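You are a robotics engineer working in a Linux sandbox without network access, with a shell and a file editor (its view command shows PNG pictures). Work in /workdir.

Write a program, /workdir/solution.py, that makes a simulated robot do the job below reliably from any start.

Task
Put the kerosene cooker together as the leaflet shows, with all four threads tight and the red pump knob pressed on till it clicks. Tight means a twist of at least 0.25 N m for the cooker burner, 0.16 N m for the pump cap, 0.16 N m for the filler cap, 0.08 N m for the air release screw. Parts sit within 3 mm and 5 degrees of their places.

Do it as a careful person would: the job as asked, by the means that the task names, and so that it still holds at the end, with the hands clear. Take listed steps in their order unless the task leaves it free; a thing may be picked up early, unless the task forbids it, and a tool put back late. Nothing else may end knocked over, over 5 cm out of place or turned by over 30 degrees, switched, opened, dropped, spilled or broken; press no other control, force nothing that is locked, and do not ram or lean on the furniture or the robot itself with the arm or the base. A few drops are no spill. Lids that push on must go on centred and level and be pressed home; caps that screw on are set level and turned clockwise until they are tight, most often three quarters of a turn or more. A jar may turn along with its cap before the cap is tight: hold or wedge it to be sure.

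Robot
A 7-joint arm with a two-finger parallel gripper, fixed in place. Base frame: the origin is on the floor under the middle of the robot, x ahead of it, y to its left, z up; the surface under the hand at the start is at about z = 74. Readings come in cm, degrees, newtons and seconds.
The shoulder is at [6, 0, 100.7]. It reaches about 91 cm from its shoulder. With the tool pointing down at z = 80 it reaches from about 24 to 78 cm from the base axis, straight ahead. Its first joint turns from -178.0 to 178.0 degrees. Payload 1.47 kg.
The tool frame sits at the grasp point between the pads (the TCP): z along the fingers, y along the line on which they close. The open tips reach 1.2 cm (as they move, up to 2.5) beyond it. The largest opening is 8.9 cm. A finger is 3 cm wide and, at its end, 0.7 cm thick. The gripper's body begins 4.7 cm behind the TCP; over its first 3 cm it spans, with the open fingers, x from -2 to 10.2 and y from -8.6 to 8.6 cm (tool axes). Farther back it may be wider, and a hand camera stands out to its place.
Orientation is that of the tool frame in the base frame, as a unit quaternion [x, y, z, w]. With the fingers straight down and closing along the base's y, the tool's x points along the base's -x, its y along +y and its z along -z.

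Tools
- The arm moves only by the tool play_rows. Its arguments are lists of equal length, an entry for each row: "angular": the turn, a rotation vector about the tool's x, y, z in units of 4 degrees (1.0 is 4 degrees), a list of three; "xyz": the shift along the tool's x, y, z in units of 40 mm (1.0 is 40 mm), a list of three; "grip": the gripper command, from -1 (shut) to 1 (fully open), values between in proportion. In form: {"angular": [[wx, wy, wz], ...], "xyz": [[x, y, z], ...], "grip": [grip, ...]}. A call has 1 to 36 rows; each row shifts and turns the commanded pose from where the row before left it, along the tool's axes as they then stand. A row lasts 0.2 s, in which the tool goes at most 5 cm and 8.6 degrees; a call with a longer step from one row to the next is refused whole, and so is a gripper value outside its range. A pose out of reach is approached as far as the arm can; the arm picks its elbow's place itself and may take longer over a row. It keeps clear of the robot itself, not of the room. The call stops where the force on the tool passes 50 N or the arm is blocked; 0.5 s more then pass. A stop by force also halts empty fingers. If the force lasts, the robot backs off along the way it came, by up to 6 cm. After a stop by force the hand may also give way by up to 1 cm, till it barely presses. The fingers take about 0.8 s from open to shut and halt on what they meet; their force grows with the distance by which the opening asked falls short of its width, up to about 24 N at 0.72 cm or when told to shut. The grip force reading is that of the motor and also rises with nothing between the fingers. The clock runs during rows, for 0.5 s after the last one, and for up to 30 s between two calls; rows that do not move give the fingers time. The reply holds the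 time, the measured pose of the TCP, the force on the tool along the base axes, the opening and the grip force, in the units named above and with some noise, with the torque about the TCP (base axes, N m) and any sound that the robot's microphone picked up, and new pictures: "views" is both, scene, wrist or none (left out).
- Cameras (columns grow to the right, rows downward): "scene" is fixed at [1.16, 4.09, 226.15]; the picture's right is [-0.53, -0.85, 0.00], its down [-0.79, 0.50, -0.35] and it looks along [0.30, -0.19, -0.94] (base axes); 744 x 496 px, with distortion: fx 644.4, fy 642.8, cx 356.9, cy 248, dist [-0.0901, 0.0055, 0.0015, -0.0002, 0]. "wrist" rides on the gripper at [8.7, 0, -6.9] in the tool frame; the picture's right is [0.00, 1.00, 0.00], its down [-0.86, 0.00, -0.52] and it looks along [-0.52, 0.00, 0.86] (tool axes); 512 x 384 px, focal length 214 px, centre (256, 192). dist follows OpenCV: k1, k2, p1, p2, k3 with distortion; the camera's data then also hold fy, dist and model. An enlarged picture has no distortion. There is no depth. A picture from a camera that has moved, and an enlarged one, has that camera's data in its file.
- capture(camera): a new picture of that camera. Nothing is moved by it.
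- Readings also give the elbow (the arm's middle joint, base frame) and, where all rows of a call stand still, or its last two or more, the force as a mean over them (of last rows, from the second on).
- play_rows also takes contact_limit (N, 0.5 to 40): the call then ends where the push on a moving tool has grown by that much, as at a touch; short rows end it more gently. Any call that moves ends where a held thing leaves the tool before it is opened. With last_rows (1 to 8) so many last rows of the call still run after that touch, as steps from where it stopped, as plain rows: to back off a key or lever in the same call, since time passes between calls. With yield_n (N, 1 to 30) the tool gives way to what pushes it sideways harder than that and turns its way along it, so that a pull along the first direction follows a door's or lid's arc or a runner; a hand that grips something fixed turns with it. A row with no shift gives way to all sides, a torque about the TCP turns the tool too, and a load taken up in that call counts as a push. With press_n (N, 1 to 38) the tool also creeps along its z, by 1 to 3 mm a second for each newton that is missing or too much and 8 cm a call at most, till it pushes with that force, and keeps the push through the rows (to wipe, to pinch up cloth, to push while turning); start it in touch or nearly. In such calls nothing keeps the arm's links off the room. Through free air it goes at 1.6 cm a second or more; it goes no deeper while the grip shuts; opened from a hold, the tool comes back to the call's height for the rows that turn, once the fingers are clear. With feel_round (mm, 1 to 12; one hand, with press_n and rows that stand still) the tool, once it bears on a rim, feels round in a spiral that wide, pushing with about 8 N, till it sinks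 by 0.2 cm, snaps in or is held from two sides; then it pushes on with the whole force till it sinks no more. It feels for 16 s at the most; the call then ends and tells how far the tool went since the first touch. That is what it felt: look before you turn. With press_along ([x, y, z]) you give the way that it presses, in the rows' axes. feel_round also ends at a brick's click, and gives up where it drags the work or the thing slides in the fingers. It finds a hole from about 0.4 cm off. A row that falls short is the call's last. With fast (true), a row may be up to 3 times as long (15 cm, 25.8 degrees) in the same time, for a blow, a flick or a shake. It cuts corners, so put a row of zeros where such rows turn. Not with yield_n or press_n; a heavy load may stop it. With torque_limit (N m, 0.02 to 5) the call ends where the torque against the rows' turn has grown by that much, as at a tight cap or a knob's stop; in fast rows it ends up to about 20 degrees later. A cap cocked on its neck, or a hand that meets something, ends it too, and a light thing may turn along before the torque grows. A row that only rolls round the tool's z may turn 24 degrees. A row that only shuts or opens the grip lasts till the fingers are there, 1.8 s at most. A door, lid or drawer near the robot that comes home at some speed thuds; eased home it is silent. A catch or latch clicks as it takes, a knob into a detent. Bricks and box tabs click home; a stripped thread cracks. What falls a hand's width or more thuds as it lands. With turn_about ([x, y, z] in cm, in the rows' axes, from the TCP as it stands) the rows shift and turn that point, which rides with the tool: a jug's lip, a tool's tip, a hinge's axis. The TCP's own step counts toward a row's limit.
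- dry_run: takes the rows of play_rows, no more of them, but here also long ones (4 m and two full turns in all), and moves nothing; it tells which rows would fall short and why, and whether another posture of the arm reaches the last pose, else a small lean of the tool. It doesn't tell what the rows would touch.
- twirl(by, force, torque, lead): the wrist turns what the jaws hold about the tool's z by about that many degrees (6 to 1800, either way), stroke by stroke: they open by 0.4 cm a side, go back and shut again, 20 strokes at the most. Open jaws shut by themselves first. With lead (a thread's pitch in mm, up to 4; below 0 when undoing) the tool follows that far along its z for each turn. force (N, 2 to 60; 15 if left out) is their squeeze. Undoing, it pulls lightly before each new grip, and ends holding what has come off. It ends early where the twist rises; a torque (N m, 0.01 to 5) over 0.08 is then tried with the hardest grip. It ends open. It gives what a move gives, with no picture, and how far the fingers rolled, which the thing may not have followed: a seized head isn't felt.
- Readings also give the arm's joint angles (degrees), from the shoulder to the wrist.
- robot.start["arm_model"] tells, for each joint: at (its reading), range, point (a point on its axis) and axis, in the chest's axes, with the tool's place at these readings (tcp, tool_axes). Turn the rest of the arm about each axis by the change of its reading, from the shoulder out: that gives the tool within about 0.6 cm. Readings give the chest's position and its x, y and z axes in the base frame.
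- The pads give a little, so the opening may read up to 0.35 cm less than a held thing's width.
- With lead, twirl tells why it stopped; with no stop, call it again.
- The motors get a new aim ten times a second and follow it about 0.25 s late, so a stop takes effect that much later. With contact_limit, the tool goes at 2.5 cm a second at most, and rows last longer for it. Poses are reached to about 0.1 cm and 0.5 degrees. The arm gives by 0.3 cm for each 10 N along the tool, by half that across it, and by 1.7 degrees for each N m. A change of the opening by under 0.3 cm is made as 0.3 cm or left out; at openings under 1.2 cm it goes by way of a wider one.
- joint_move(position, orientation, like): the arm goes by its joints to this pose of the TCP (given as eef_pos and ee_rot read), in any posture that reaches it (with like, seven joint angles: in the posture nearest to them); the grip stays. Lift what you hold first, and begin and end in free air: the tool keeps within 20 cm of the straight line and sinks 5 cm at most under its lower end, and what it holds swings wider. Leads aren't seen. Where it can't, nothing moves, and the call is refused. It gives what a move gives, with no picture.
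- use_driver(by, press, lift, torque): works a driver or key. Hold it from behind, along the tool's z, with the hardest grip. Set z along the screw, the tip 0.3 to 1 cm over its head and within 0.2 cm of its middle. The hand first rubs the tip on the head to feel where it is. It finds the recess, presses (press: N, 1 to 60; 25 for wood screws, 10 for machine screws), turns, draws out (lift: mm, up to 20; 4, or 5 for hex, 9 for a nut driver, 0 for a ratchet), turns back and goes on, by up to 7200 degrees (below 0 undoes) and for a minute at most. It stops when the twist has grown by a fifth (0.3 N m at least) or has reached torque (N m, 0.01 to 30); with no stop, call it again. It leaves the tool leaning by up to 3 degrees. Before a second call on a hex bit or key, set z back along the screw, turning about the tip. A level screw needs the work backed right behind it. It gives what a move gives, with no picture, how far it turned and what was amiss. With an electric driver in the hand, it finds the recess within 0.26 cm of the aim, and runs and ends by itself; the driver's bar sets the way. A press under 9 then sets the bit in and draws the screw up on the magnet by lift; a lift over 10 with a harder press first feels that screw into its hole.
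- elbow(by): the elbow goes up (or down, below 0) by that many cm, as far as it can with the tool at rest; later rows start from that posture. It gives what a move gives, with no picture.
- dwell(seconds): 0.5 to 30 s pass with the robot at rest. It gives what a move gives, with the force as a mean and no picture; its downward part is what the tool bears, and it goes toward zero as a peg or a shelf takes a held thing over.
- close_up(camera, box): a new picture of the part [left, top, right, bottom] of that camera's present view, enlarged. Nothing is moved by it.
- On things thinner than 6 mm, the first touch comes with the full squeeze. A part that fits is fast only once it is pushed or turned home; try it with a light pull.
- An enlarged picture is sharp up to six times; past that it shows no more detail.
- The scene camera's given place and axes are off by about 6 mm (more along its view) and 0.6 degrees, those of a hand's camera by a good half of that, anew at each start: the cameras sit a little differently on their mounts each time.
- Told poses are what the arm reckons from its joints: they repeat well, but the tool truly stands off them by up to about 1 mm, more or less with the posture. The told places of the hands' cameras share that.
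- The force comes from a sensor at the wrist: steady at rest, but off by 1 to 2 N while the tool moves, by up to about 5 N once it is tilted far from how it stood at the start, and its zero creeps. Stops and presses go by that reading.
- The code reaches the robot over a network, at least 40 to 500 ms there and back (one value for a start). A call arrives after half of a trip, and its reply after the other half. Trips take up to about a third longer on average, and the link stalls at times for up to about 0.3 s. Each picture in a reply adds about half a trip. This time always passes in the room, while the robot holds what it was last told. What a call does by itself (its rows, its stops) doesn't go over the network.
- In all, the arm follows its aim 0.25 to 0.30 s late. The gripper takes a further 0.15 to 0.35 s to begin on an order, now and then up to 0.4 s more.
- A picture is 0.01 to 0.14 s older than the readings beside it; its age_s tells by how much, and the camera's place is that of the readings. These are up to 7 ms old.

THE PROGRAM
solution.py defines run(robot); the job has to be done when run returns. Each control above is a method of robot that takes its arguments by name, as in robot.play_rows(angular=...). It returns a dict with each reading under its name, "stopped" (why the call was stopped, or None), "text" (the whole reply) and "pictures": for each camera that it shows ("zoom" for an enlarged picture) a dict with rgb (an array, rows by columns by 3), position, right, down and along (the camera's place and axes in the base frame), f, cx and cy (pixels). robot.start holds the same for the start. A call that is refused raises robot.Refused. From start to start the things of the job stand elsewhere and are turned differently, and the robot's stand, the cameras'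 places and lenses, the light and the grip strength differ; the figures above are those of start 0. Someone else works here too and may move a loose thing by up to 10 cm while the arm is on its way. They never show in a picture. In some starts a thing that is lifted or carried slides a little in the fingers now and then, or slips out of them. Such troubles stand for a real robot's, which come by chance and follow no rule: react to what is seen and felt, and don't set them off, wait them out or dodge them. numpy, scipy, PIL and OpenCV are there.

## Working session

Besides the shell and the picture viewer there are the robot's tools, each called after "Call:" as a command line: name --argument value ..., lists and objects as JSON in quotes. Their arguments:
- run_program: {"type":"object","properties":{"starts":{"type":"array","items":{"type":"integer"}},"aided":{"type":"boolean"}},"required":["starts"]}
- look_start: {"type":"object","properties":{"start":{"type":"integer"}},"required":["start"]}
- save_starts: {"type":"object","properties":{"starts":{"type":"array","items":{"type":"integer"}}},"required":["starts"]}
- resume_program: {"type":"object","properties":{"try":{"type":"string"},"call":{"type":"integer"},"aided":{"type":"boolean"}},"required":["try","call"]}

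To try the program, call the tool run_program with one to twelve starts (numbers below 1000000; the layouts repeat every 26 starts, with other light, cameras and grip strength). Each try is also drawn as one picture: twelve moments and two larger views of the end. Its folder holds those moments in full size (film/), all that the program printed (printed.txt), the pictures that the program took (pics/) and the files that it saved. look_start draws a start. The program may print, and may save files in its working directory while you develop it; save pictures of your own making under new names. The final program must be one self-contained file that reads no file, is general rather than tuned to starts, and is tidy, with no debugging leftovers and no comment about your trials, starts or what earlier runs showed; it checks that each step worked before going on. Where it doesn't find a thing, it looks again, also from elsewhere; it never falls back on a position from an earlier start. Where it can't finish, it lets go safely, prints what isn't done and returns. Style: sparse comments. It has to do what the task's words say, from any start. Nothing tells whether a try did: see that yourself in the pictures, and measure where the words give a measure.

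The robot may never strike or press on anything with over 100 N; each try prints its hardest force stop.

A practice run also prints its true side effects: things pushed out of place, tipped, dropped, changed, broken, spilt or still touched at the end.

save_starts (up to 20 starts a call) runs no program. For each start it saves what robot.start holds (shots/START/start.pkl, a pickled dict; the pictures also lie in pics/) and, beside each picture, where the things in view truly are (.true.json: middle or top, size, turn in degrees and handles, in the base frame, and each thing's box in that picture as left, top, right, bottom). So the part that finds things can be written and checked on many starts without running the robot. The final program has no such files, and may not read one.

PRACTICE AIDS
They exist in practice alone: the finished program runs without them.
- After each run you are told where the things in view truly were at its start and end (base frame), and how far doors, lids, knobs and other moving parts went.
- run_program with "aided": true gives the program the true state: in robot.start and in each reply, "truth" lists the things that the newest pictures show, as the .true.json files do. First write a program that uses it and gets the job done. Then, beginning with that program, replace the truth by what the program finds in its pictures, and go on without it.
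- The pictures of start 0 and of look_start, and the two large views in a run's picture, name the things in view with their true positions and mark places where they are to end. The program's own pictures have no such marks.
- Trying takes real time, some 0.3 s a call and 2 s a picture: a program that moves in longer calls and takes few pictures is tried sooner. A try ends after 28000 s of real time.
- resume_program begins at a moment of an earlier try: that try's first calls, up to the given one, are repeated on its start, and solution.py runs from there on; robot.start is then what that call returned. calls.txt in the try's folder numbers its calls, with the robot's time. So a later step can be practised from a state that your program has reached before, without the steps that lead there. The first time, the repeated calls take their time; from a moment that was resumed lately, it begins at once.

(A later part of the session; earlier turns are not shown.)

```bash
cd /workdir && cat src/g_scene.py
```

```text
# ---------------------------------------------------------------- where things are, and the ways between them

class Scene:
    def __init__(self, arm):
        self.arm = arm
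        self.where = {}
        self.carrier = {}
        self.load = self.grip = None
        self.tint = self.inland = None

    def scenery(self, *left_out):
        places = {**self.where, self.load[0].name: self.held_pose()} if self.load else self.where
        return sum((SHAPES[name].at(T) for name, T in places.items() if name not in left_out), Shape())

    def carried_by(self, name):
        return [rider for rider, carrier in self.carrier.items() if carrier == name]

    def place(self, name, T):
        """Notes where a thing is; what it carries goes with it."""
        if name in self.where:
            for rider in self.carried_by(name):
                self.where[rider] = T @ inverse(self.where[name]) @ self.where[rider]
        else:
            for rider, seat in STOCK.get(name, {}).items():
                self.where[rider], self.carrier[rider] = T @ seat, name
        self.where[name] = T

    def held_pose(self):
        return self.arm.pose @ self.load[1]

    def still_held(self):
        if self.load and self.arm.opening < max(0.2, self.grip.width - 0.6):
            part = self.load[0]
            self.where[part.name], self.load = self.held_pose(), None
            raise Lost(part.name)

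    # ---- room to move

    def room(self, poses, balls, scenery):
        """For each pose of the tool, the least gap from the scenery to the balls and the forearm."""
        points = np.array([np.vstack([apply(T, balls[:, :3]), self.arm.forearm(T)]) for T in poses])
        return (scenery.distance(points) - np.r_[balls[:, 3], [FOREARM] * 3]).min(1)

    def gaps(self, tools, opening, scenery):
        """The same for a hand that comes straight down to each of those poses."""
        return np.min([self.room([raised(T, h) for T in tools], hand_balls(opening), scenery)
                       for h in np.arange(0, 14, 1.5)], 0)

    def best_tool(self, tools, opening, scenery, lift):
        """Of these poses of the tool, the one with most room and reach up to lift above it, and its worth."""
        arm = self.arm
        rated = [(min(arm.slack(T), arm.slack(raised(T, lift))), abs(arm.polar(T)[3]), T) for T in tools]
        rated = [r for r in rated if r[0] > 0.7 and r[1] < 160]
        if not rated:
            return -np.inf, None
        worth = [6 * min(gap - 0.3, 0) + min(gap, 1.5) + 0.3 * min(slack, 3) - yaw / 300
                 for gap, (slack, yaw, _) in zip(self.gaps([T for _, _, T in rated], opening, scenery), rated)]
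        return max(worth), rated[int(np.argmax(worth))][2]

    def plan_put(self, part, tool, opening, seat, symmetry):
        """The best pose of the tool that stands the part on the seat, and its worth."""
        nested = [name for name in self.carried_by('body') if apart(self.where[name], seat) < 1 and name != 'pan support']
        return self.best_tool([seat @ pose(R=turn('z', a)) @ tool for a in range(0, 360, symmetry)],
                              opening + 1.2, self.scenery(part.name, *nested), part.entry + 5)

    def plan(self, part, grip, seat, symmetry, coming=Shape()):
        """The tool's pose at the part from which it is best brought to the seat."""
        here, best = self.where[part.name], (-np.inf, None)
        repeats = [pose(R=turn('z', a)) for a in range(0, 360, 360 if grip.sides and grip.point[0] == 0 else part.symmetry)]
        for lean in grip.leans:
            for side in grip.sides or (0,):
                tool = grip.tool(side, lean)
                worth, take = self.best_tool([here @ R @ tool for R in repeats], grip.width + 1.6,
                                             self.scenery(part.name) + coming, max(7, part.entry + 2))
                worth += self.plan_put(part, tool, grip.width, seat, symmetry)[0] - abs(lean) / 12
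                if worth > best[0]:
                    best = worth, take
            if best[0] > 3.6:
                break
        if best[1] is None:
            raise Trouble(f'the {part.name} is out of reach')
        return best[1]

    def bulk(self):
        """Balls that wrap the hand and its load, and the scenery without that load."""
        balls = hand_balls(self.arm.opening)
        if not self.load:
            return balls, self.scenery()
        part, held = self.load
        return np.vstack([balls, np.c_[apply(held, part.balls()[:, :3]), part.balls()[:, 3]]]), self.scenery(part.name)

    def from_edge(self, T):
        """How far that place lies within the table's edge."""
        return self.inland[tuple(np.round((T[:2, 3] - CELLS[0, 0]) / CELL).astype(int))]

    def way_round(self, a, b, inward, balls, scenery):
        """Poses up from a, round the shoulder and down to b. A load is lifted no sooner than it has to be."""
        length = np.hypot(np.radians(b[0] - a[0]) * max(a[1], b[1]), b[1] - a[1]) + 2 * abs(inward)
        n = int(max(1, np.ceil(length / 2.8), np.ceil((abs(b[0] - a[0] + b[3] - a[3]) + abs(b[4] - a[4])) / 7.5)))
        track = np.linspace(a, b, n + 1) - np.outer(np.sin(np.linspace(0, np.pi, n + 1)), [0, inward, 0, 0, 0])
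        track[:, 2], track[-1, 2], blocked = a[2], max(a[2], b[2]), np.arange(n + 1)
        while len(blocked) and track[blocked, 2].max() < 122:
            blocked = blocked[self.room([self.arm.drawn_in(p) for p in track[blocked]], balls, scenery) < 2]
            track[blocked, 2] += 2
        heights = np.maximum.accumulate(track[:, 2])
        track[:, 2] = [max(heights[i:] - np.arange(n + 1 - i) * (3 if self.load else 0)) for i in range(n + 1)]
        up, down = ([np.r_[end[:2], z, end[3:]] for z in np.arange(end[2] + 3, top, 3)]
                    for end, top in ((a, track[0, 2]), (b, track[-1, 2])))
        return [self.arm.drawn_in(p) for p in (*up, *track, *down[::-1])]

    def route(self, goal):
        """The lowest clear way to the goal; with a load it keeps over the table."""
        arm, (balls, scenery) = self.arm, self.bulk()

        def worth(way):
            edge = min(self.from_edge(T) for T in way) if self.load else 6
            return 6 * min(self.room(way, balls, scenery).min(), 1.8) + 30 * min(min(map(arm.slack, way)), 0.3) \
                + 2 * min(edge, 6) - np.mean([T[2, 3] for T in way]) / 2 - len(way) / 3

        way = max((self.way_round(arm.present(), arm.polar(goal), inward, balls, scenery) for inward in (0, 8, 16)),
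                  key=worth)
        stops = [arm.pose, *way, goal]
        return [T for A, B in zip(stops, stops[1:]) if np.abs(A - B).max() > 1e-3 for T in between(A, B)]

    def travel(self, goal):
        for _ in range(3):
            way, landing = self.route(goal), []
            while len(way) > 1 and way[-1][2, 3] < min(way[-2][2, 3] - 0.1, TABLE + 28):
                landing.insert(0, way.pop())
            stop = self.arm.follow(way) or self.arm.follow(landing, contact_limit=10)
            self.still_held()
            if stop and not re.search('fell short|left the tool', stop):
                raise Trouble(f'stopped on the way ({stop})')
            self.arm.straighten()
            if self.arm.is_at(goal, 0.6):
                return
        raise Trouble('the arm does not get to its goal')

    # ---- looking

    def overview(self):
        picture = self.arm.overview()
        if self.load:
            picture.hand += self.load[0].shape.at(self.held_pose())
        return picture

    def peer(self, T, height, aside=0):
        """Takes the camera to where it looks down on that place from about that height."""
        bearing, distance = self.arm.polar(T)[:2]
        near = np.clip(distance - max(0, height - 24), 33, 62)
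        self.travel(self.arm.drawn_in(np.array([bearing + aside, near, TABLE + height, 0,
                                                np.clip(1.6 * (distance - near), 0, 25)])))

    def sweep(self, distance=52, height=118, lean=25):
        """Overviews round the arm, as far as the table goes."""
        survey, first = Survey(self.tint), self.arm.present()[0]
        for step in (30, -30):
            bearing = first
            while step > 0 and not survey.views or self.goes_on(survey, bearing + 0.8 * step):
                bearing += step if survey.views else 0
                self.travel(self.arm.from_polar(bearing, distance, height, 0, lean))
                survey.add(self.overview())
        self.tint = survey.table
        return survey

    def goes_on(self, survey, bearing):
        ray = self.arm.shoulder[:2] + np.outer(np.arange(30, 86), turn('z', bearing)[:2, 0])
        return abs(bearing) < 150 and survey.share('bare', 0, ray[None]).sum() > 6

    def note(self, survey, names, catalogue=LOOKS, barred=Shape()):
        """Notes the named things that the survey shows, and gives those that it does not."""
        missing = []
        for group in ALIKE:
            wanted = [name for name in group if name in names]
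            if wanted:
                loads = {name: sum((SHAPES[rider].at(inverse(self.where[name]) @ self.where[rider])
                                    for rider in self.carried_by(name)), Shape()) for name in wanted}
                others = self.scenery(*wanted, *[rider for name in wanted for rider in self.carried_by(name)])
                found = survey.find(loads, others + barred, catalogue, self.where)
                for name, T in found.items():
                    if name == 'holder' and name in self.where and T[:3, 0] @ self.where[name][:3, 0] < 0:
                        T = T @ pose(R=turn('z', 180))
                    self.place(name, T)
                missing += [name for name in wanted if name not in found]
        return missing

    def seek(self, names, catalogue=LOOKS, barred=Shape()):
        """Looks for things near where they last were, then all over the table from several distances."""
        if names[0] in self.where:
            survey = Survey(self.tint)
            for aside in (-10, 10):
                self.peer(self.where[names[0]] @ inverse(catalogue[names[0]][0].offset), 36, aside)
                survey.add(self.overview())
            names = self.note(survey, names, catalogue, barred)
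        for view in ((52, 118, 25), (62, 108, 20), (36, 112, 25)):
            if names:
                names = self.note(self.sweep(*view), names, catalogue, barred)
        if names:
            raise Trouble(f'not found: {", ".join(names)}')

    def calibrate(self):
        """Finds the hand camera's true seat, and the body exactly."""
        arm, body, pictures = self.arm, self.where['body'], []
        bearing, distance = arm.polar(body @ pose([5, 0, 0]))[:2]
        for aside, yaw in ((12, 0), (12, 115), (-12, -115)):
            self.travel(arm.from_polar(bearing + aside, np.clip(distance, 35, 60), TABLE + 31, yaw, 0))
            for fitting in FITTINGS:
                picture = arm.look(apply(body, fitting[1]), 3.2)
                if picture is not None:
                    pictures.append((picture, fitting))
        mount, body = calibrate(pictures, body)
        if np.abs(mount).max() > 2:
            raise Trouble('the views of the body do not agree')
        arm.mount = mount
        self.place('body', body)

    def sight(self, shape, T, span, owner, **options):
        """Takes a close-up of the shape, which belongs to the thing named owner, and fits it."""
        picture = self.arm.look(apply(T, shape.edges[:, :3]), 0.3 + max(span[:2]))
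        if picture is None:
            return Match([], shape, T, span)
        return locate([picture], shape, T, span, others=self.scenery(owner), **options)
```

```bash
cd /workdir && sed -n 1,260p src/h_job.py
```

```text
# ---------------------------------------------------------------- the job

class Job(Scene):
    def __init__(self, arm):
        super().__init__(arm)
        self.grasp = None
        self.turned, self.drawn = {}, False

    def prepare(self):
        survey = self.sweep()
        if self.note(survey, ['body']):
            self.seek(['body'])
        self.calibrate()
        for picture, _ in survey.views:
            picture.camera = picture.told @ twist(self.arm.mount)
        self.inland = survey.table_top()
        missing = self.note(survey, [name for name in LOOKS if name != 'body'])
        if set(missing) - {'leaflet'}:
            self.seek([name for name in missing if name != 'leaflet'])

    def draw_near(self):
        """Slides the body a little towards the arm if an upright hand would not reach the tank's threads."""
        arm, body = self.arm, self.where['body']
        bearing, far = max((arm.polar(body @ pose([*s, 0]))[:2] for s in (VALVE, PUMP)), key=lambda p: p[1])
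        if far < 68.5 or self.drawn:
            return
        others = self.scenery('body', *self.carried_by('body'))
        rim = lines([(-8.6, -8.6, 0.5), (22.3, -9.7, 0.5), (22.3, 9.7, 0.5), (-8.6, 8.6, 0.5)], 1, True)[:, :3]
        shift = max((turn('z', bearing + aside) @ [-min(far - 66, 4.3), 0, 0] for aside in (0, 15, -15, 30, -30)),
                    key=lambda s: round(min(others.distance(apply(body, rim) + s).min(), 0.5), 1))
        neck = body @ pose([*FILLER, 0])
        takes = [neck @ NECK.tool(bearing - heading(body[:3, 0]), lean) for lean in NECK.leans]
        take = next(T for T in takes if arm.slack(raised(T, 7)) > 0.7)
        arm.open(NECK.width + 1.6)
        self.travel(raised(take, 7))
        take = pose([*self.find_mark('filler') - neck[:2, 3], 0]) @ take
        arm.edge_to(raised(take, 2))
        self.close_on(take, NECK.width, 'body')
        arm.move(pose(shift) @ take, 0.2)
        self.drawn = True
        arm.open(NECK.width + 1.6)
        arm.rise(6)
        self.seek(['body'])

    # ---- taking hold and letting go

    def sight_part(self, part, span):
        T = self.where[part.name]
        lie = part.lie(T)
        spin = 8 if lie and lie.spin or part.shape is AIR_SCREW else 2 if part.shape is PAN_SUPPORT else 0
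        pivot = pose((T @ inverse(lie.rest) if lie else T)[:3, 3])
        return self.sight((lie or part).shape, T, [span, span, 0, 0, 0, spin * span], part.name, pivot=pivot)

    def check(self, part, span):
        """Looks closely at a part that is about to be taken."""
        match = self.sight_part(part, span)
        if not match.clear:
            raise Lost(part.name)
        self.where[part.name] = match.pose
        return match.pose

    def close_on(self, take, width, name):
        arm = self.arm
        arm.settle(take)
        arm.move(take, 0.3, contact_limit=6)
        if arm.pose[2, 3] > take[2, 3] + 0.3:
            raise Lost(name)
        arm.open(0)
        if abs(arm.opening - width) > 0.4:
            arm.open(max(width, arm.opening) + 1.6)
            raise Lost(name)

    def pick(self, part, grip, take):
        arm, T = self.arm, self.where[part.name]
        tool = inverse(T) @ take
        clear = (part.lie(T) or part).shape.at(T).edges[:, 2].max() - apply(take, [0, 0, 2.5])[2]
        arm.open(grip.width + 1.6)
        self.travel(raised(take, max(7, clear + 2)))
        arm.edge_to(raised(self.check(part, 1.2) @ tool, clear + 1))
        self.close_on(self.check(part, 0.4) @ tool, grip.width, part.name)
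        self.grasp = inverse(pose(arm.pose[:3, 3], hand_axes(*hand_angles(arm.pose)))) @ self.where[part.name]
        self.load, self.grip, self.turned[part.name] = (part, self.grasp), grip, 0
        self.carrier.pop(part.name, None)
        if arm.rise(5, 1.0):
            arm.rest()
        self.still_held()

    def in_hand(self):
        """Looks at how the part sits between the fingers: as it was taken, sunk and tipped, or slid any way."""
        arm, part = self.arm, self.load[0]
        arm.rest()
        self.still_held()
        T = arm.pose @ self.grasp
        if part.shape is LEG and arm.opening < 1:  # it has slid down, and the fingers have caught its spigot
            T = raised(T, part.grip.low - 12.85)
        pad = pose(apply(arm.pose, [0, 0, finger_tip(arm.opening) - 0.7]), turn('z', hand_angles(arm.pose)[0]))
        best = self.sight((part.lie(T) or part).shape, T, [0, 0.12, 0, 0, 0, 0], part.name, pivot=pad)
        sunk, slid = (locate(best.pictures, best.shape, T, [x, 0.12, 1.2, 0, 12, 0], pivot=pad, others=best.others,
                             cost=[0.35, 0, 0.1, 0, 0.025, 0]) for x in (0, 0.8))
        if sunk.score > max(best.score, CLEAR) and (abs(sunk.x[2]) > 0.12 or abs(sunk.x[4]) > 1.5):
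            best = sunk
        if slid.score > max(best.score + 0.08, CLEAR):
            best = slid
        self.load = part, inverse(arm.pose) @ best.pose

    def release(self, T):
        self.where[self.load[0].name], self.load = T, None
        self.arm.open(self.arm.opening + 1.2)

    # ---- setting parts in their places

    def mark(self, name):
        """The shape and pose of a fitting of the body or a part on it, and the thing that it belongs to."""
        if name in MARKS:
            shape, (x, y, _) = MARKS[name]
            return shape, self.where['body'] @ pose([x, y, 0]), 'body'
        return SPIGOT if name in LEGS else SHAPES[name], self.where[name], name

    def find_mark(self, name):
        shape, T, owner = self.mark(name)
        match = self.sight(shape, T, [1, 1, 0, 0, 0, 0], owner)
        if not match.clear:
            raise Lost('body')
        if owner in ('body', 'burner'):
            self.place('body', pose(match.pose[:3, 3] - T[:3, 3]) @ self.where['body'])
        return match.pose[:2, 3]

    def viewpoint(self, put):
        """A pose of the tool over put from which the held part leaves its marks in sight."""
        (part, held), (balls, scenery) = self.load, self.bulk()
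        lowest, ahead, rated = np.clip(2.2 + 1.6 * part.radius, 4.5, 7), turn('z', hand_angles(put)[0])[:, 0], []
        for back, extra in itertools.product((0, 1.5, 3, 4.5), (0, 2, 4)):
            G = pose((part.entry + lowest + extra) * UP - back * ahead) @ put
            eye, blocks = (G @ CAMERA)[:3, 3], (gripper(self.arm.opening) + part.shape.at(held)).at(G)
            seen = []
            for shape, T, owner in map(self.mark, part.marks):
                points = shape.at(T).outline(eye)[:, :3]
                seen.append(1 - np.mean(blocks.hides(points, eye, True) | self.scenery(owner, part.name).hides(points, eye)))
            gap = self.room(between(raised(put, part.entry + 1), G, 1.5), balls, scenery).min()
            rated.append((min(np.mean(seen), 0.9) - 0.015 * (back + extra) + min(gap - 0.3, self.arm.slack(G) - 0.6, 0), G))
        return max(rated, key=lambda r: r[0])[1]

    def aim(self, part):
        """Looks at what the part goes on, and gives its seat as each of those marks places it."""
        if part.marks is not LEGS:
            spots = [self.find_mark(mark) for mark in part.marks]
            seat = self.where['body'] @ part.seat
            return [pose([*spot, seat[2, 3]], seat[:3, :3]) for spot in spots]
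        pairs = []
        for leg in LEGS:
            with contextlib.suppress(Lost):
                pairs.append(((self.where['body'] @ PART[leg].seat)[:2, 3], self.find_mark(leg)))
        if len(pairs) < 2:
            raise Lost('body')
        was, now = np.array(pairs).transpose(1, 0, 2)
        angle = np.angle(np.vdot((was - was.mean(0)) @ [1, 1j], (now - now.mean(0)) @ [1, 1j]), True)
        return [pose([*now.mean(0), 0], turn('z', angle)) @ pose([*-was.mean(0), 0]) @ self.where['body'] @ part.seat]

    def goal_for(self, seat):
        """The tool's pose that stands the held part on the seat, turned as little as may be."""
        T = self.held_pose()
        R = Rotation.align_vectors([UP], [T[:3, 2]])[0].as_matrix() @ T[:3, :3]
        if self.load[0].shape is PAN_SUPPORT:
            R = seat[:3, :3] @ turn('z', 90 * round(heading((seat[:3, :3].T @ R)[:, 0]) / 90))
        return pose(seat[:3, 3], R) @ inverse(self.load[1])

    def lower(self, goals, entry):
        """Lowers the held part past each mark in turn until it touches; gives how far it stays above its goal."""
        arm = self.arm
        arm.edge_to(raised(goals[0], entry + 0.6))
        for goal in goals:
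            arm.settle(goal, self.load[1][:3, 3])
            if arm.sink_to(goal[2, 3] + (-0.8 if goal is goals[-1] else 1.5), 5):
                break
        self.still_held()
        return arm.pose[2, 3] - goals[-1][2, 3]

    def put_on(self, part):
        """Lowers the held part on to its seat, and lets go once it has sunk as far as it should."""
        arm = self.arm
        _, put = self.plan_put(part, inverse(self.load[1]), arm.opening, self.where['body'] @ part.seat, part.symmetry)
        if put is None:
            raise Trouble(f'the seat of the {part.name} is out of reach')
        above, play = self.viewpoint(put), 0.25 if part.loose else 0.4
        for attempt in range(3):
            self.travel(above)
            self.in_hand()
            seats = [raised(seat, part.loose) for seat in self.aim(part)]
            goals = [self.goal_for(seat) for seat in seats]
            high = self.lower(goals, part.entry - part.loose)
            if attempt and high > play:
                arm.press(8, feel_round=3)
                self.still_held()
                high = arm.pose[2, 3] - goals[-1][2, 3]
            if -0.65 < high < play:
                self.release(pose(seats[-1][:3, 3], turn('z', heading(self.held_pose()[:3, 0]))))
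                self.carrier[part.name] = 'body'
                return
            arm.move(raised(goals[-1], high + 0.1), 0.2)
            arm.rise(part.entry + 1.5, 0.7)
        raise Lost('body')

    def stroke(self, part, degrees, zero):
        """Turns it on by those degrees, slowly near the thread's end; gives whether it has come tight."""
        arm, thread = self.arm, part.thread
        enough = 1.25 * thread.twist + 0.04
        while degrees > 1:
            free, start = thread.degrees - 60 - self.turned[part.name], arm.present()[3]
            angle, step = (min(degrees, free), 15) if free > 15 else (min(degrees, 140), 4)
            stopped = arm.roll(angle, step, thread.pitch * angle / 360, torque_limit=enough)
            self.turned[part.name] += start - arm.present()[3]
            degrees -= angle
            if stopped:
                for _ in range(12):
                    arm.rest()
                    if arm.state['moment'][2] - zero > enough:
                        return True
                    arm.roll(0.7, 0.35)
                break
        return False

    def tighten(self, part):
        """Turns it clockwise, stroke by stroke, until the wrist feels more than the twist asked."""
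        arm, thread, T = self.arm, part.thread, self.where[part.name]
        grip, wide, half = thread.grip or part.grip, part.grip.width + 1.2, thread.stroke / 2
        first = (heading(T[:3, 0]) - arm.polar(T)[0] + 30) % 180 - 30 if thread.grip else half
        level = pose(T[:3, 3]) @ grip.tool(hand_angles(arm.pose)[0], 0)
        arm.open(wide)
        if arm.pose[2, 3] > level[2, 3] + 3:
            self.travel(raised(level, 5))
        arm.edge_to(level)
        arm.roll(arm.present()[3] - first, 24)
        arm.settle(T)
        for _ in range(int(1.5 * thread.degrees / thread.stroke) + 3):
            zero = arm.state['moment'][2]
            arm.open(0)
            if abs(arm.opening - grip.width) > 0.4:
                break
            if self.stroke(part, arm.present()[3] + half, zero):
                if self.turned[part.name] < thread.stroke / 2:
                    arm.roll(-self.turned[part.name] - 15, 10)
                    arm.open(wide)
                    del self.carrier[part.name]
                    raise Trouble('it sits cocked on its thread')
                self.where[part.name] = pose(raised(T, -thread.depth)[:3, 3], turn('z', hand_angles(arm.pose)[0]))
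                arm.open(wide)
                return
            arm.open(wide)
            arm.roll(-180 if thread.grip else arm.present()[3] - half, 24)
        arm.open(wide)
        raise Lost(part.name)

    def press_home(self, part):
        """Presses on its top with the shut fingers until it clicks."""
        arm, T = self.arm, self.where[part.name]
        tools = ([pose(T[:3, 3] + part.height * UP, hand_axes(yaw, lean)) @ pose([min(lean, 1.2), 0, -finger_tip(0)])
                  for yaw in range(0, 360, 15)] for lean in (0, 8, 15))
        tops = (self.best_tool(group, 0, self.scenery(part.name), 1.5)[1] for group in tools)
```

```bash
cd /workdir && sed -n 260,500p src/h_job.py
```

```text
        tops = (self.best_tool(group, 0, self.scenery(part.name), 1.5)[1] for group in tools)
        top = next((G for G in tops if G is not None), None)
        if top is None:
            raise Trouble(f'the {part.name} is out of reach')
        arm.rise(4, 1.0)
        arm.open(0)
        self.travel(raised(top, 1.5))
        arm.settle(top)
        arm.sink_to(top[2, 3] - 0.6, 4)
        for force in (20, 30, 38):
            if re.search('heard:.*(snap|click)', arm.press(force)['text']):
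                arm.rise(1.5, 0.3)
                arm.open(part.grip.width + 1.2)
                self.where[part.name] = raised(T, -part.snap)
                return
        raise Trouble(f'the {part.name} did not click')

    def confirm(self, part):
        """Draws back, and looks whether the part sits in its place."""
        self.arm.rise(6)
        match = self.sight_part(part, 0.7)
        if not match.clear or np.hypot(*match.x[:2]) > 0.4:
            raise Lost(part.name)

    # ---- moving parts on the table

    def frame(self):
        """The legs and the pan support as they will stand."""
        return sum((SHAPES[name].at(self.where['body'] @ PART[name].seat) for name in (*LEGS, 'pan support')), Shape())

    def flip_room(self, lie, T, scenery):
        """The room that the hand has to turn up a part that lies at T; its foot has to point away from the arm."""
        poses = [raised(G, h) for G in lie.flip_poses(T)[::4] for h in (0.5, 5)]
        _, distance, _, yaw, _ = self.arm.polar(poses[0])
        if distance < 40 or abs(yaw) > 12 or min(map(self.arm.slack, poses)) < 1:
            return -np.inf
        return self.room(poses, hand_balls(lie.lever.width + 1.6), scenery).min()

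    def free_spot(self, part):
        """A place near the part with room to take it up again, or to turn it up if it lies."""
        arm, here, scenery, spots = self.arm, self.where[part.name], self.scenery(part.name) + self.frame(), []
        lie, balls = part.lie(here), part.balls()[:, :3]
        for bearing, distance in itertools.product(range(-141, 142, 3), range(45, 64, 3)):
            T = standing(*arm.from_polar(bearing, distance, 0, 0, 0)[:2, 3], bearing - 90)
            edge = self.from_edge(T)
            if edge > 3.5:
                if lie:
                    room, T = self.flip_room(lie, T @ lie.rest, scenery), T @ lie.rest
                else:
                    room = self.gaps([T @ part.grip.tool(90, 0)], part.grip.width + 1.6, scenery)[0]
                room = min(3, room, scenery.distance(apply(T, balls)).min() - 1)
                spots.append((room + min(edge, 9) / 6 - apart(T, here) / 100, T))
        if not spots:
            raise Trouble('there is no free place on the table')
        return max(spots, key=lambda spot: spot[0])[1]

    def set_down(self, spot):
        arm, put = self.arm, spot @ inverse(self.load[1])
        arm.edge_to(raised(put, 0.8))
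        arm.sink_to(put[2, 3] - 0.6, 3)
        self.still_held()
        self.release(spot)
        arm.rise(6, 1.0)

    def lay(self, spot):
        """Takes the held part to that place on the table."""
        self.travel(raised(spot @ inverse(self.load[1]), 5))
        self.in_hand()
        self.set_down(spot)

    def shift(self, part):
        """Carries a part to a free place. One that lies the wrong way round is turned half way only."""
        here, spot = self.where[part.name], self.free_spot(part)
        lie, askew = part.lie(here), wrap(heading(here[:3, 0]) - self.arm.polar(here)[0] + 90)
        grip, symmetry = (lie.carry, 360) if lie else (part.grip, part.symmetry)
        if lie and abs(askew) > 135:
            spot = spot @ inverse(lie.rest) @ pose(R=turn('z', 90 * np.sign(askew))) @ lie.rest
        self.pick(part, grip, self.plan(part, grip, spot, symmetry))
        if not lie:
            spot = self.plan_put(part, inverse(self.grasp), grip.width, spot, symmetry)[1] @ self.grasp
        self.lay(spot)

    def make_room(self):
        """Moves the parts that the legs and the pan support would hem in."""
        for part in map(PART.get, ('air screw', 'filler cap', 'pump cap', 'knob')):
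            here = self.where[part.name]
            grip = part.lie(here).carry if part.lie(here) else part.grip
            if self.frame().distance(here[:3, 3] + 15 * UP) < 12:
                takes = [here @ grip.tool(yaw, lean) for yaw in grip.sides or range(0, 360, 15) for lean in (0, 8, 15)]
                if self.best_tool(takes, grip.width + 1.6, self.frame(), 7)[0] < 1.5:
                    self.shift(part)

    def turn_up(self, part, lie):
        """Takes a lying part with the hand leant one way, and sets it down with the hand leant the other."""
        for least in (2, 0):
            if self.flip_room(lie, self.where[part.name], self.scenery(part.name)) < least:
                self.shift(part)
        take = lie.flip_poses(self.where[part.name])[0]
        self.travel(self.arm.from_polar(*self.arm.polar(raised(take, 9))[:4], 0))
        self.pick(part, lie.lever, take)
        poses = lie.flip_poses(self.where[part.name])
        stop = self.arm.follow([raised(G, 4) for G in poses[1:]])
        self.still_held()
        if stop:
            raise Trouble(f'the {part.name} could not be turned up ({stop})')
        if part.height > 8:
            self.in_hand()
        end = poses[-1] @ inverse(poses[0]) @ self.where[part.name]
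        self.set_down(end)
        if tilt(end) > 45:
            self.make_out(part)
        else:
            self.where[part.name] = standing(end[0, 3], end[1, 3], heading(end[:3, 0]))

    # ---- when something is amiss

    def stands_at(self, part, T, carrier):
        """Goes and looks whether the part stands there."""
        self.peer(T, max(24, T[2, 3] - TABLE + part.height + 10))
        match = self.sight(part.shape, T, [0.6, 0.6, 0, 0, 0, 90 if part.shape is AIR_SCREW else 0], part.name)
        if match.score > CLEAR + 0.07:
            self.where[part.name], self.carrier[part.name] = pose(T[:3, 3], match.pose[:3, :3]), carrier
        return part.name in self.carrier

    def make_out(self, part):
        """Looks from two sides at how a part stands or lies on the table; gives whether it is there."""
        half, pictures, fits = part.height / 2 * UP, [], []
        middle = apply(self.where[part.name], half)
        spot = standing(middle[0], middle[1], self.arm.polar(pose(middle))[0] - 90)
        for aside in (-10, 10):
            self.peer(spot, 23, aside)
            pictures.append(self.arm.look(middle, 2 + max(part.radius, part.height / 2)))
        for looks in ANY_LOOKS[part.name]:
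            T = spot @ pose(apply(looks.rest, half) * [-1, -1, 0]) @ looks.rest
            fits.append(locate([p for p in pictures if p], looks.shape, T, [2, 2, 0, 0, 0, looks.spin],
                               pivot=spot, others=self.scenery(part.name)))
        best = max(fits, key=lambda match: match.score)
        ends = self.right_way_round(best) if best.shape is LEG and tilt(best.pose) > 45 else best
        self.where[part.name] = ends.pose
        return best.score > CLEAR and ends.score > FAINT

    def right_way_round(self, leg):
        """The fit of a lying leg's two ends, which differ only from close by."""
        middle = pose(apply(leg.pose, 7 * UP))
        self.peer(middle, 18)
        pictures = leg.pictures + [p for z in (0.7, 13.4) if (p := self.arm.look(apply(leg.pose, z * UP), 2.2))]
        fits = [locate(pictures, LEG_ENDS, leg.pose @ way, [0.8, 0.8, 0, 0, 0, 5], pivot=middle, others=leg.others)
                for way in (np.eye(4), pose(14 * UP, turn('y', 180)))]
        return max(fits, key=lambda match: match.score)

    def find_again(self, name):
        """Looks for a thing in its place on the body, then in its stand, then on the table."""
        self.carrier.pop(name, None)
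        if name in PART:
            seat = raised(self.where['body'] @ PART[name].seat, PART[name].loose)
            if apart(self.where[name], seat) < 6 and self.stands_at(PART[name], seat, 'body'):
                return
        for stand, stock in STOCK.items():
            if name in stock:
                self.seek([stand])
                if self.stands_at(PART[name], self.where[stand] @ stock[name], stand):
                    return
        last, barred = self.where[name], Shape()
        for _ in range(3):
            self.seek([name], ANY_LOOKS, barred)
            if len(ANY_LOOKS[name]) == 1 or self.make_out(PART[name]):
                return
            barred += disc(1.5)[0].at(standing(*apply(self.where[name], PART[name].height / 2 * UP)[:2]))
            self.where[name] = last
        raise Lost(name)

    def recover(self, trouble):
        """Draws back, and looks for what was missed."""
        self.arm.rise(np.clip(TABLE + 30 - self.arm.pose[2, 3], 0.1, 8), 1.0)
        try:
            self.still_held()
        except Lost as lost:
            trouble = lost
        if isinstance(trouble, Lost):
            self.find_again(trouble.name)

    def withdraw(self):
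        """Puts back what is still held, and takes the open hand clear."""
        with contextlib.suppress(Trouble, self.arm.robot.Refused):
            self.recover(None)
            if self.load:
                self.lay(self.where[self.load[0].name])
        if not self.load:
            self.arm.open(WIDEST)
        self.arm.rise(np.clip(TABLE + 32 - self.arm.pose[2, 3], 0.1, 15))

    # ---- the steps

    def fit(self, part):
        if self.load and self.grip is not part.grip:
            self.lay(self.where[self.load[0].name])
        if not self.load and self.carrier.get(part.name) != 'body':
            self.draw_near()
            if part.name == LEGS[0]:
                self.make_room()
            for _ in range(3):
                if lie := part.lie(self.where[part.name]):
                    self.turn_up(part, lie)
            self.pick(part, part.grip, self.plan(part, part.grip, self.where['body'] @ part.seat, part.symmetry))
        if self.load:
            self.put_on(part)
        if part.thread:
            self.tighten(part)
        if part.snap:
            self.press_home(part)
        self.confirm(part)

    def do(self, part):
        trouble = None
        for _ in range(8):
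            try:
                if trouble:
                    self.recover(trouble)
                return self.fit(part)
            except Trouble as new:
                print(f'{part.name}: {new}')
                trouble = new
        raise trouble


def run(robot):
    job, left = Job(Arm(robot)), list(PARTS)
    try:
        job.prepare()
        while left:
            job.do(left[0])
            left.pop(0)
        print('The cooker is put together.')
    except Exception as trouble:
        print(f'Stopped: {trouble}. Not fitted: {", ".join(part.name for part in left)}.')
    job.withdraw()
```

```bash
cd /workdir && grep -h DROP runs/034_*/log.txt | grep -E "leg|plunger" | cut -c1-170; cat tmp/t21.py; cat tmp/t22.py; cat tmp/mkres.sh; cat tmp/devlib.py
```

```text
DROP leg 1 k 1 7 h 7.6 edge 22 went 4.5 tilt 0 foot 0.6 cz 7.6 gap 4.0 inbody [-16.0, 3.0]
DROP leg 2 k 6 12 h 7.6 edge 22 went 2.1 tilt 0 foot 0.0 cz 7.0 gap 3.8 inbody [-15.0, -2.0]
DROP leg 3 k 7 27 h 7.7 edge 12 went 4.5 tilt 90 foot -0.2 cz 0.6 gap 3.8 inbody [-16.0, -15.0]
DROP leg 4 k 10 16 h 7.6 edge 31 went 10.6 tilt 90 foot -0.1 cz 0.6 gap 2.3 inbody [-1.0, 19.0]
DROP plunger k 9 15 h 13.6 edge 29 went 5.2 tilt 79 foot -0.2 cz 1.7 gap 0.7 inbody [27.0, -5.0]
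DROP leg 1 k 3 5 h 10.2 edge 22 went 5.3 tilt 75 foot -0.3 cz 2.4 gap 3.1 inbody [-11.0, -3.0]
DROP leg 2 k 6 9 h 7.7 edge 36 went 16.1 tilt 90 foot -0.2 cz 0.6 gap 3.4 inbody [-21.0, 18.0]
DROP leg 3 skipped the leg 3 is not where it was
DROP leg 4 k 18 28 h 21.6 edge 35 went 3.1 tilt 80 foot -0.2 cz 1.8 gap 0.8 inbody [-1.0, 4.0]
DROP plunger k 2 12 h 7.6 edge 15 went 11.1 tilt 131 foot -0.6 cz 3.4 gap 1.9 inbody [39.0, -14.0]
DROP leg 1 k 2 20 h 7.6 edge 28 went 3.2 tilt 90 foot -0.1 cz 0.6 gap 7.9 inbody [12.0, 19.0]
DROP leg 2 k 4 14 h 7.6 edge 22 went 8.9 tilt 90 foot -0.1 cz 0.6 gap 1.0 inbody [13.0, 18.0]
DROP leg 3 k 16 27 h 7.6 edge 22 went 7.8 tilt 120 foot -0.5 cz 3.7 gap 1.2 inbody [5.0, -2.0]
DROP leg 4 k 5 22 h 7.6 edge 21 went 3.1 tilt 90 foot 0.0 cz 0.6 gap 5.3 inbody [5.0, 27.0]
DROP plunger k 14 18 h 19.6 edge 32 went 6.8 tilt 86 foot -0.2 cz 1.2 gap 0.4 inbody [11.0, 8.0]
DROP leg 1 k 6 8 h 10.2 edge 7 went 9.7 tilt 90 foot -0.1 cz 0.6 gap 0.3 inbody [-16.0, -2.0]
DROP leg 2 k 1 6 h 7.5 edge 24 went 4.9 tilt 0 foot 0.6 cz 7.6 gap 4.0 inbody [-19.0, 10.0]
DROP leg 3 k 4 21 h 17.5 edge 23 went 4.2 tilt 79 foot -0.3 cz 1.9 gap 2.9 inbody [-14.0, 5.0]
DROP leg 4 k 2 20 h 14.6 edge 27 went 8.3 tilt 90 foot -0.1 cz 0.6 gap 4.2 inbody [-24.0, 19.0]
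DROP plunger k 5 11 h 9.6 edge 17 went 6.7 tilt 91 foot -0.4 cz 0.8 gap 3.7 inbody [24.0, 11.0]
DROP leg 1 k 1 6 h 7.6 edge 21 went 4.3 tilt 5 foot 0.6 cz 7.7 gap 4.1 inbody [-15.0, 1.0]
DROP leg 2 k 2 7 h 7.5 edge 28 went 8.3 tilt 90 foot -0.2 cz 0.6 gap 8.7 inbody [-16.0, 13.0]
DROP leg 3 k 7 28 h 7.7 edge 14 went 41.5 tilt 90 foot -74.2 cz -73.4 gap 76.7 inbody [-44.0, -33.0]
DROP leg 4 k 1 16 h 7.6 edge 27 went 5.5 tilt 0 foot 0.6 cz 7.6 gap 4.0 inbody [-31.0, 3.0]
DROP plunger k 7 10 h 15.6 edge 30 went 12.9 tilt 91 foot -0.3 cz 0.8 gap 3.0 inbody [30.0, 11.0]
DROP leg 1 k 4 10 h 7.6 edge 26 went 20.3 tilt 90 foot -0.1 cz 0.6 gap 8.3 inbody [-30.0, -1.0]
DROP leg 2 k 3 6 h 7.6 edge 33 went 2.5 tilt 95 foot 2.1 cz 3.6 gap 0.6 inbody [-9.0, 7.0]
DROP leg 3 k 2 23 h 7.7 edge 33 went 15.1 tilt 90 foot -0.2 cz 0.6 gap 5.1 inbody [-20.0, -6.0]
DROP leg 4 k 4 17 h 7.5 edge 34 went 2.9 tilt 90 foot 3.3 cz 4.2 gap 0.6 inbody [-14.0, 16.0]
DROP plunger k 3 11 h 7.7 edge 19 went 7.5 tilt 91 foot -0.4 cz 0.8 gap 2.7 inbody [31.0, -1.0]
exec(open('/workdir/tmp/off.py').read())
def loadsv(f):
    pics,tint,where,tr=pickle.load(open(f,'rb'))
    s=Survey(tint)
    for b,fo,c,told,cam,h in pics: s.add(mkpic(cv2.imdecode(b,1),fo,c,told,Shape(solids=h),cam))
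    return s,where,tr
SV=['runs/038_start19/sv0.pkl','runs/039_start8/sv0.pkl','runs/040_start26/sv0.pkl','runs/038_start19/sv1.pkl','runs/039_start8/sv1.pkl']
if __name__=='__main__':
  rows=[]
  for f in SV[:3]:
    s,where,tr=loadsv(f); p,m=s.views[0]
    r,g,b=np.moveaxis(np.log(cv2.GaussianBlur(p.rgb.astype(np.float32),(0,0),1.3)+3),2,0)
    red,yellow,light=np.moveaxis(np.dstack([r-g,g-b,(r+g)/2])-s.table,2,0)
    v=np.zeros_like(p.rgb); st=m['steel']>0
    v[st&(light<-1.1)]=(255,0,0); v[st&(light>=-1.1)&(light<-.85)]=(255,200,0); v[st&(light>=-.85)&(light<-.6)]=(0,255,0); v[st&(light>=-.6)]=(255,255,255)
    rows.append(np.vstack([p.rgb[100:850,:,::-1],v[100:850]]))
  cv2.imwrite('tmp/m.png',cv2.resize(np.hstack(rows),None,fx=.52,fy=.52,interpolation=cv2.INTER_AREA))
exec(open('/workdir/tmp/t21.py').read().split('if __name')[0])
import time
TN={'spirit cup':'spirit cup','burner':'cooker burner','inner cap':'inner burner cap','outer cap':'outer burner cap','wind ring':'wind ring','filler cap':'filler cap','plunger':'pump plunger','pump cap':'pump cap','knob':'pump knob',**{l:'cooker leg' for l in LEGS}}
for f in SV:
    s,where,tr=loadsv(f)
    for name in (sys.argv[1:] or TN):
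        ts=[t for t in tr if t['name']==TN[name] and np.hypot(*(np.array(t['centre'][:2])-where[name][:2,3]))<6]
        if not ts: continue
        t=min(ts,key=lambda t:np.hypot(*(np.array(t['centre'][:2])-where[name][:2,3])))
        if sum(p.frames(np.array(t['centre']),30) for p,_ in s.views)<2: continue
        others=sum((SHAPES[n].at(T) for n,T in where.items() if n!=name),Shape())
        t0=time.time(); r=s.find({name:Shape()},others,ANY_LOOKS,{name:pose([3,-3,0])@where[name]})
        T=r.get(name)
        print(f[5:16],name,'true tilt',t['tilt'],'z',t['centre'][2],'->',None if T is None else (round(tilt(T)),np.round(apply(T,PART[name].height/2*UP)-t['centre'],1).tolist()),round(time.time()-t0),'s',flush=True)
#!/bin/sh
# mkres.sh state.pkl 'python lines using job'
cd /workdir; cat tmp/devlib.py > tmp/dev_cur.py; cat >> tmp/dev_cur.py <<EOT

def body(job):
$2
def run(robot):
    job=restore(robot,'/workdir/$1')
    try: body(job)
    except Exception: log(traceback.format_exc()); print(traceback.format_exc()[-300:])
    job.withdraw()
EOT
./build.sh tmp/dev_cur.py

# ======== dev only
import pickle, os, time, traceback
LOG=open('log.txt','w'); COUNT=[0]; NCALL=[0]
def fmt(x): return np.round(x,2).tolist() if isinstance(x,np.ndarray) else round(float(x),2) if isinstance(x,(float,np.floating)) else x
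def log(*a): print(*[fmt(x) for x in a],file=LOG,flush=True)
class Counted:
    def __init__(s,r): s.r=r; s.start=r.start; s.Refused=r.Refused
    def __getattr__(s,n):
        def f(**k):
            NCALL[0]+=1
            return getattr(s.r,n)(**k)
        return f
_init=Arm.__init__
def init(self,robot): _init(self,Counted(robot))
Arm.__init__=init
_call=Arm.call
SKIP=('clock','eef_pos','ee_rot','wrist_force','moment','opening','finger_force','joint angles','elbow','chest position','chest axes',"joints allow a turn about the tool's z of",'mean force')
def call(self,name,**k):
    r=_call(self,name,**k)
    extra=[l[:46] if l.startswith('stopped in row') and 'as much as was asked' in l else l for l in r['text'].split('\n') if l.split(':')[0] not in SKIP]
    log('    .',NCALL[0],f"{r['clock']}s",name.replace('play_',''),len(k.get('xyz',[])) or '',{a:b for a,b in k.items() if a not in('xyz','angular','grip','position','orientation','like','seconds','press_along')} or '',r['eef_pos'],'F',r.get('mean force',r['wrist_force']),'M',r['moment'],'o',r['opening'],r['finger_force'],['q']+[round(x) for x in r['joint angles']] if len(k.get('xyz',[]))>8 and len(k)==3 or name in('joint_move','elbow') else '',extra or '')
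    return r
Arm.call=call
_locate=locate
def locate(pictures,shape,T,span,pivot=None,others=Shape(),**k):
    m=_locate(pictures,shape,T,span,pivot=pivot,others=others,**k); COUNT[0]+=1
    name=[k for k,v in {**SHAPES,**{a:b[0] for a,b in MARKS.items()},'spigot':SPIGOT,**{k+'@':v[-1].shape for k,v in FALLEN.items()}}.items() if v is shape] or ['?']
    log('  fit',COUNT[0],name[0],'score',m.score,'n',m.count,'x',m.x[m.span>0],'at',m.pose[:3,3],*(['tilt',round(tilt(m.pose))] if tilt(m.pose)>20 else []))
    for j,p in enumerate(pictures[:4]):
        im=p.rgb[:,:,::-1].copy()
        for u in p.project(apply(m.pose,p.outline(shape,m.pose,others)[:,:3])): cv2.circle(im,tuple(np.round(u).astype(int)),1,(255,255,0),-1)
        cv2.imwrite(f'f{COUNT[0]:03d}_{j}_{name[0].replace(" ","")}.jpg',im)
    pickle.dump(([(cv2.imencode('.png',p.rgb)[1],p.f,p.centre,p.told,p.camera,p.hand.solids) for p in pictures],name[0],T,span,pivot,others.solids,m.pose),open(f'f{COUNT[0]:03d}.pkl','wb'))
    return m
def save(job,tag):
    a={k:v for k,v in job.arm.__dict__.items() if k not in('robot','state')}; j={k:v for k,v in job.__dict__.items() if k!='arm'}
    j['grip']=None; j['load']=j['load'] and (j['load'][0].name,j['load'][1]); a['lens']=dict(a['lens'])
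    pickle.dump((a,j,NCALL[0]),open(f's{NCALL[0]:04d}.pkl','wb')); log('## saved',tag,NCALL[0])
def restore(robot,path):
    a,j,NCALL[0]=pickle.load(open(path,'rb')); arm=Arm.__new__(Arm); arm.__dict__.update(a); arm.robot=Counted(robot); arm.state=robot.start
    job=Job(arm); job.__dict__.update(j); job.load=job.load and (PART[job.load[0]],job.load[1]); job.grip=job.load and job.load[0].grip; return job
def logged(cls,name,show=lambda a,r:''):
    f=getattr(cls,name)
    def g(self,*a,**k):
        t=time.process_time(); r=f(self,*a,**k); log('--',name,*[getattr(x,'name',x) for x in a if isinstance(x,(Part,str,list))],show(self,r),f'{time.process_time()-t:.1f}cpu'); return r
    setattr(cls,name,g)
logged(Scene,'plan',lambda s,r:fmt(np.round(s.arm.polar(r))))
logged(Scene,'calibrate',lambda s,r:(fmt(s.arm.mount),fmt(s.where['body'][:2,3]),fmt(heading(s.where['body'][:3,0]))))
_note0=Scene.note
def note0(self,survey,names,*a):
    t=time.process_time(); r=_note0(self,survey,names,*a)
    log('-- note',NCALL[0],'missing',r,{k:fmt(np.round(self.where[k][:2,3],1))+[round(heading(self.where[k][:3,0])),round(tilt(self.where[k]))] for k in names if k not in r},f'{time.process_time()-t:.0f}cpu'); return r
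Scene.note=note0

logged(Job,'viewpoint',lambda s,r:fmt(np.round(s.arm.polar(r),1)))
_note=Scene.note
def note(self,survey,names,*a):
    w=dict(self.where); c=dict(self.carrier); r=_note(self,survey,names,*a)
    pickle.dump(([(cv2.imencode('.jpg',p.rgb,[cv2.IMWRITE_JPEG_QUALITY,98])[1],p.f,p.centre,p.told,p.camera,p.hand.solids) for p,_ in survey.views],survey.table,names,w,c,dict(self.where)),open(f'n{NCALL[0]:04d}_{len(names)}.pkl','wb')); return r
Scene.note=note
_do=Job.do
def do(self,part):
    log('==',part.name)
    try: _do(self,part)
    except Exception: log(traceback.format_exc()); raise
    save(self,'done '+part.name)
Job.do=do
_prep=Job.prepare
def prep(self):
    try: _prep(self)
    except Exception: log(traceback.format_exc()); raise
    save(self,'prepared')
logged(Job,'free_spot',lambda s,r:fmt(np.round(r[:2,3],1)))
logged(Job,'tighten',lambda s,r:{k:round(v) for k,v in s.turned.items() if v})
Job.prepare=prep
_rec=Job.recover
def rec(self,trouble): log('!! TROUBLE' if trouble else '== END',trouble); save(self,'trouble'); _rec(self,trouble)
Job.recover=rec
_run=run
def run(robot):
    try: _run(robot)
    except Exception: log(traceback.format_exc()); print(traceback.format_exc()[-300:])
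    log('cpu',time.process_time())
```

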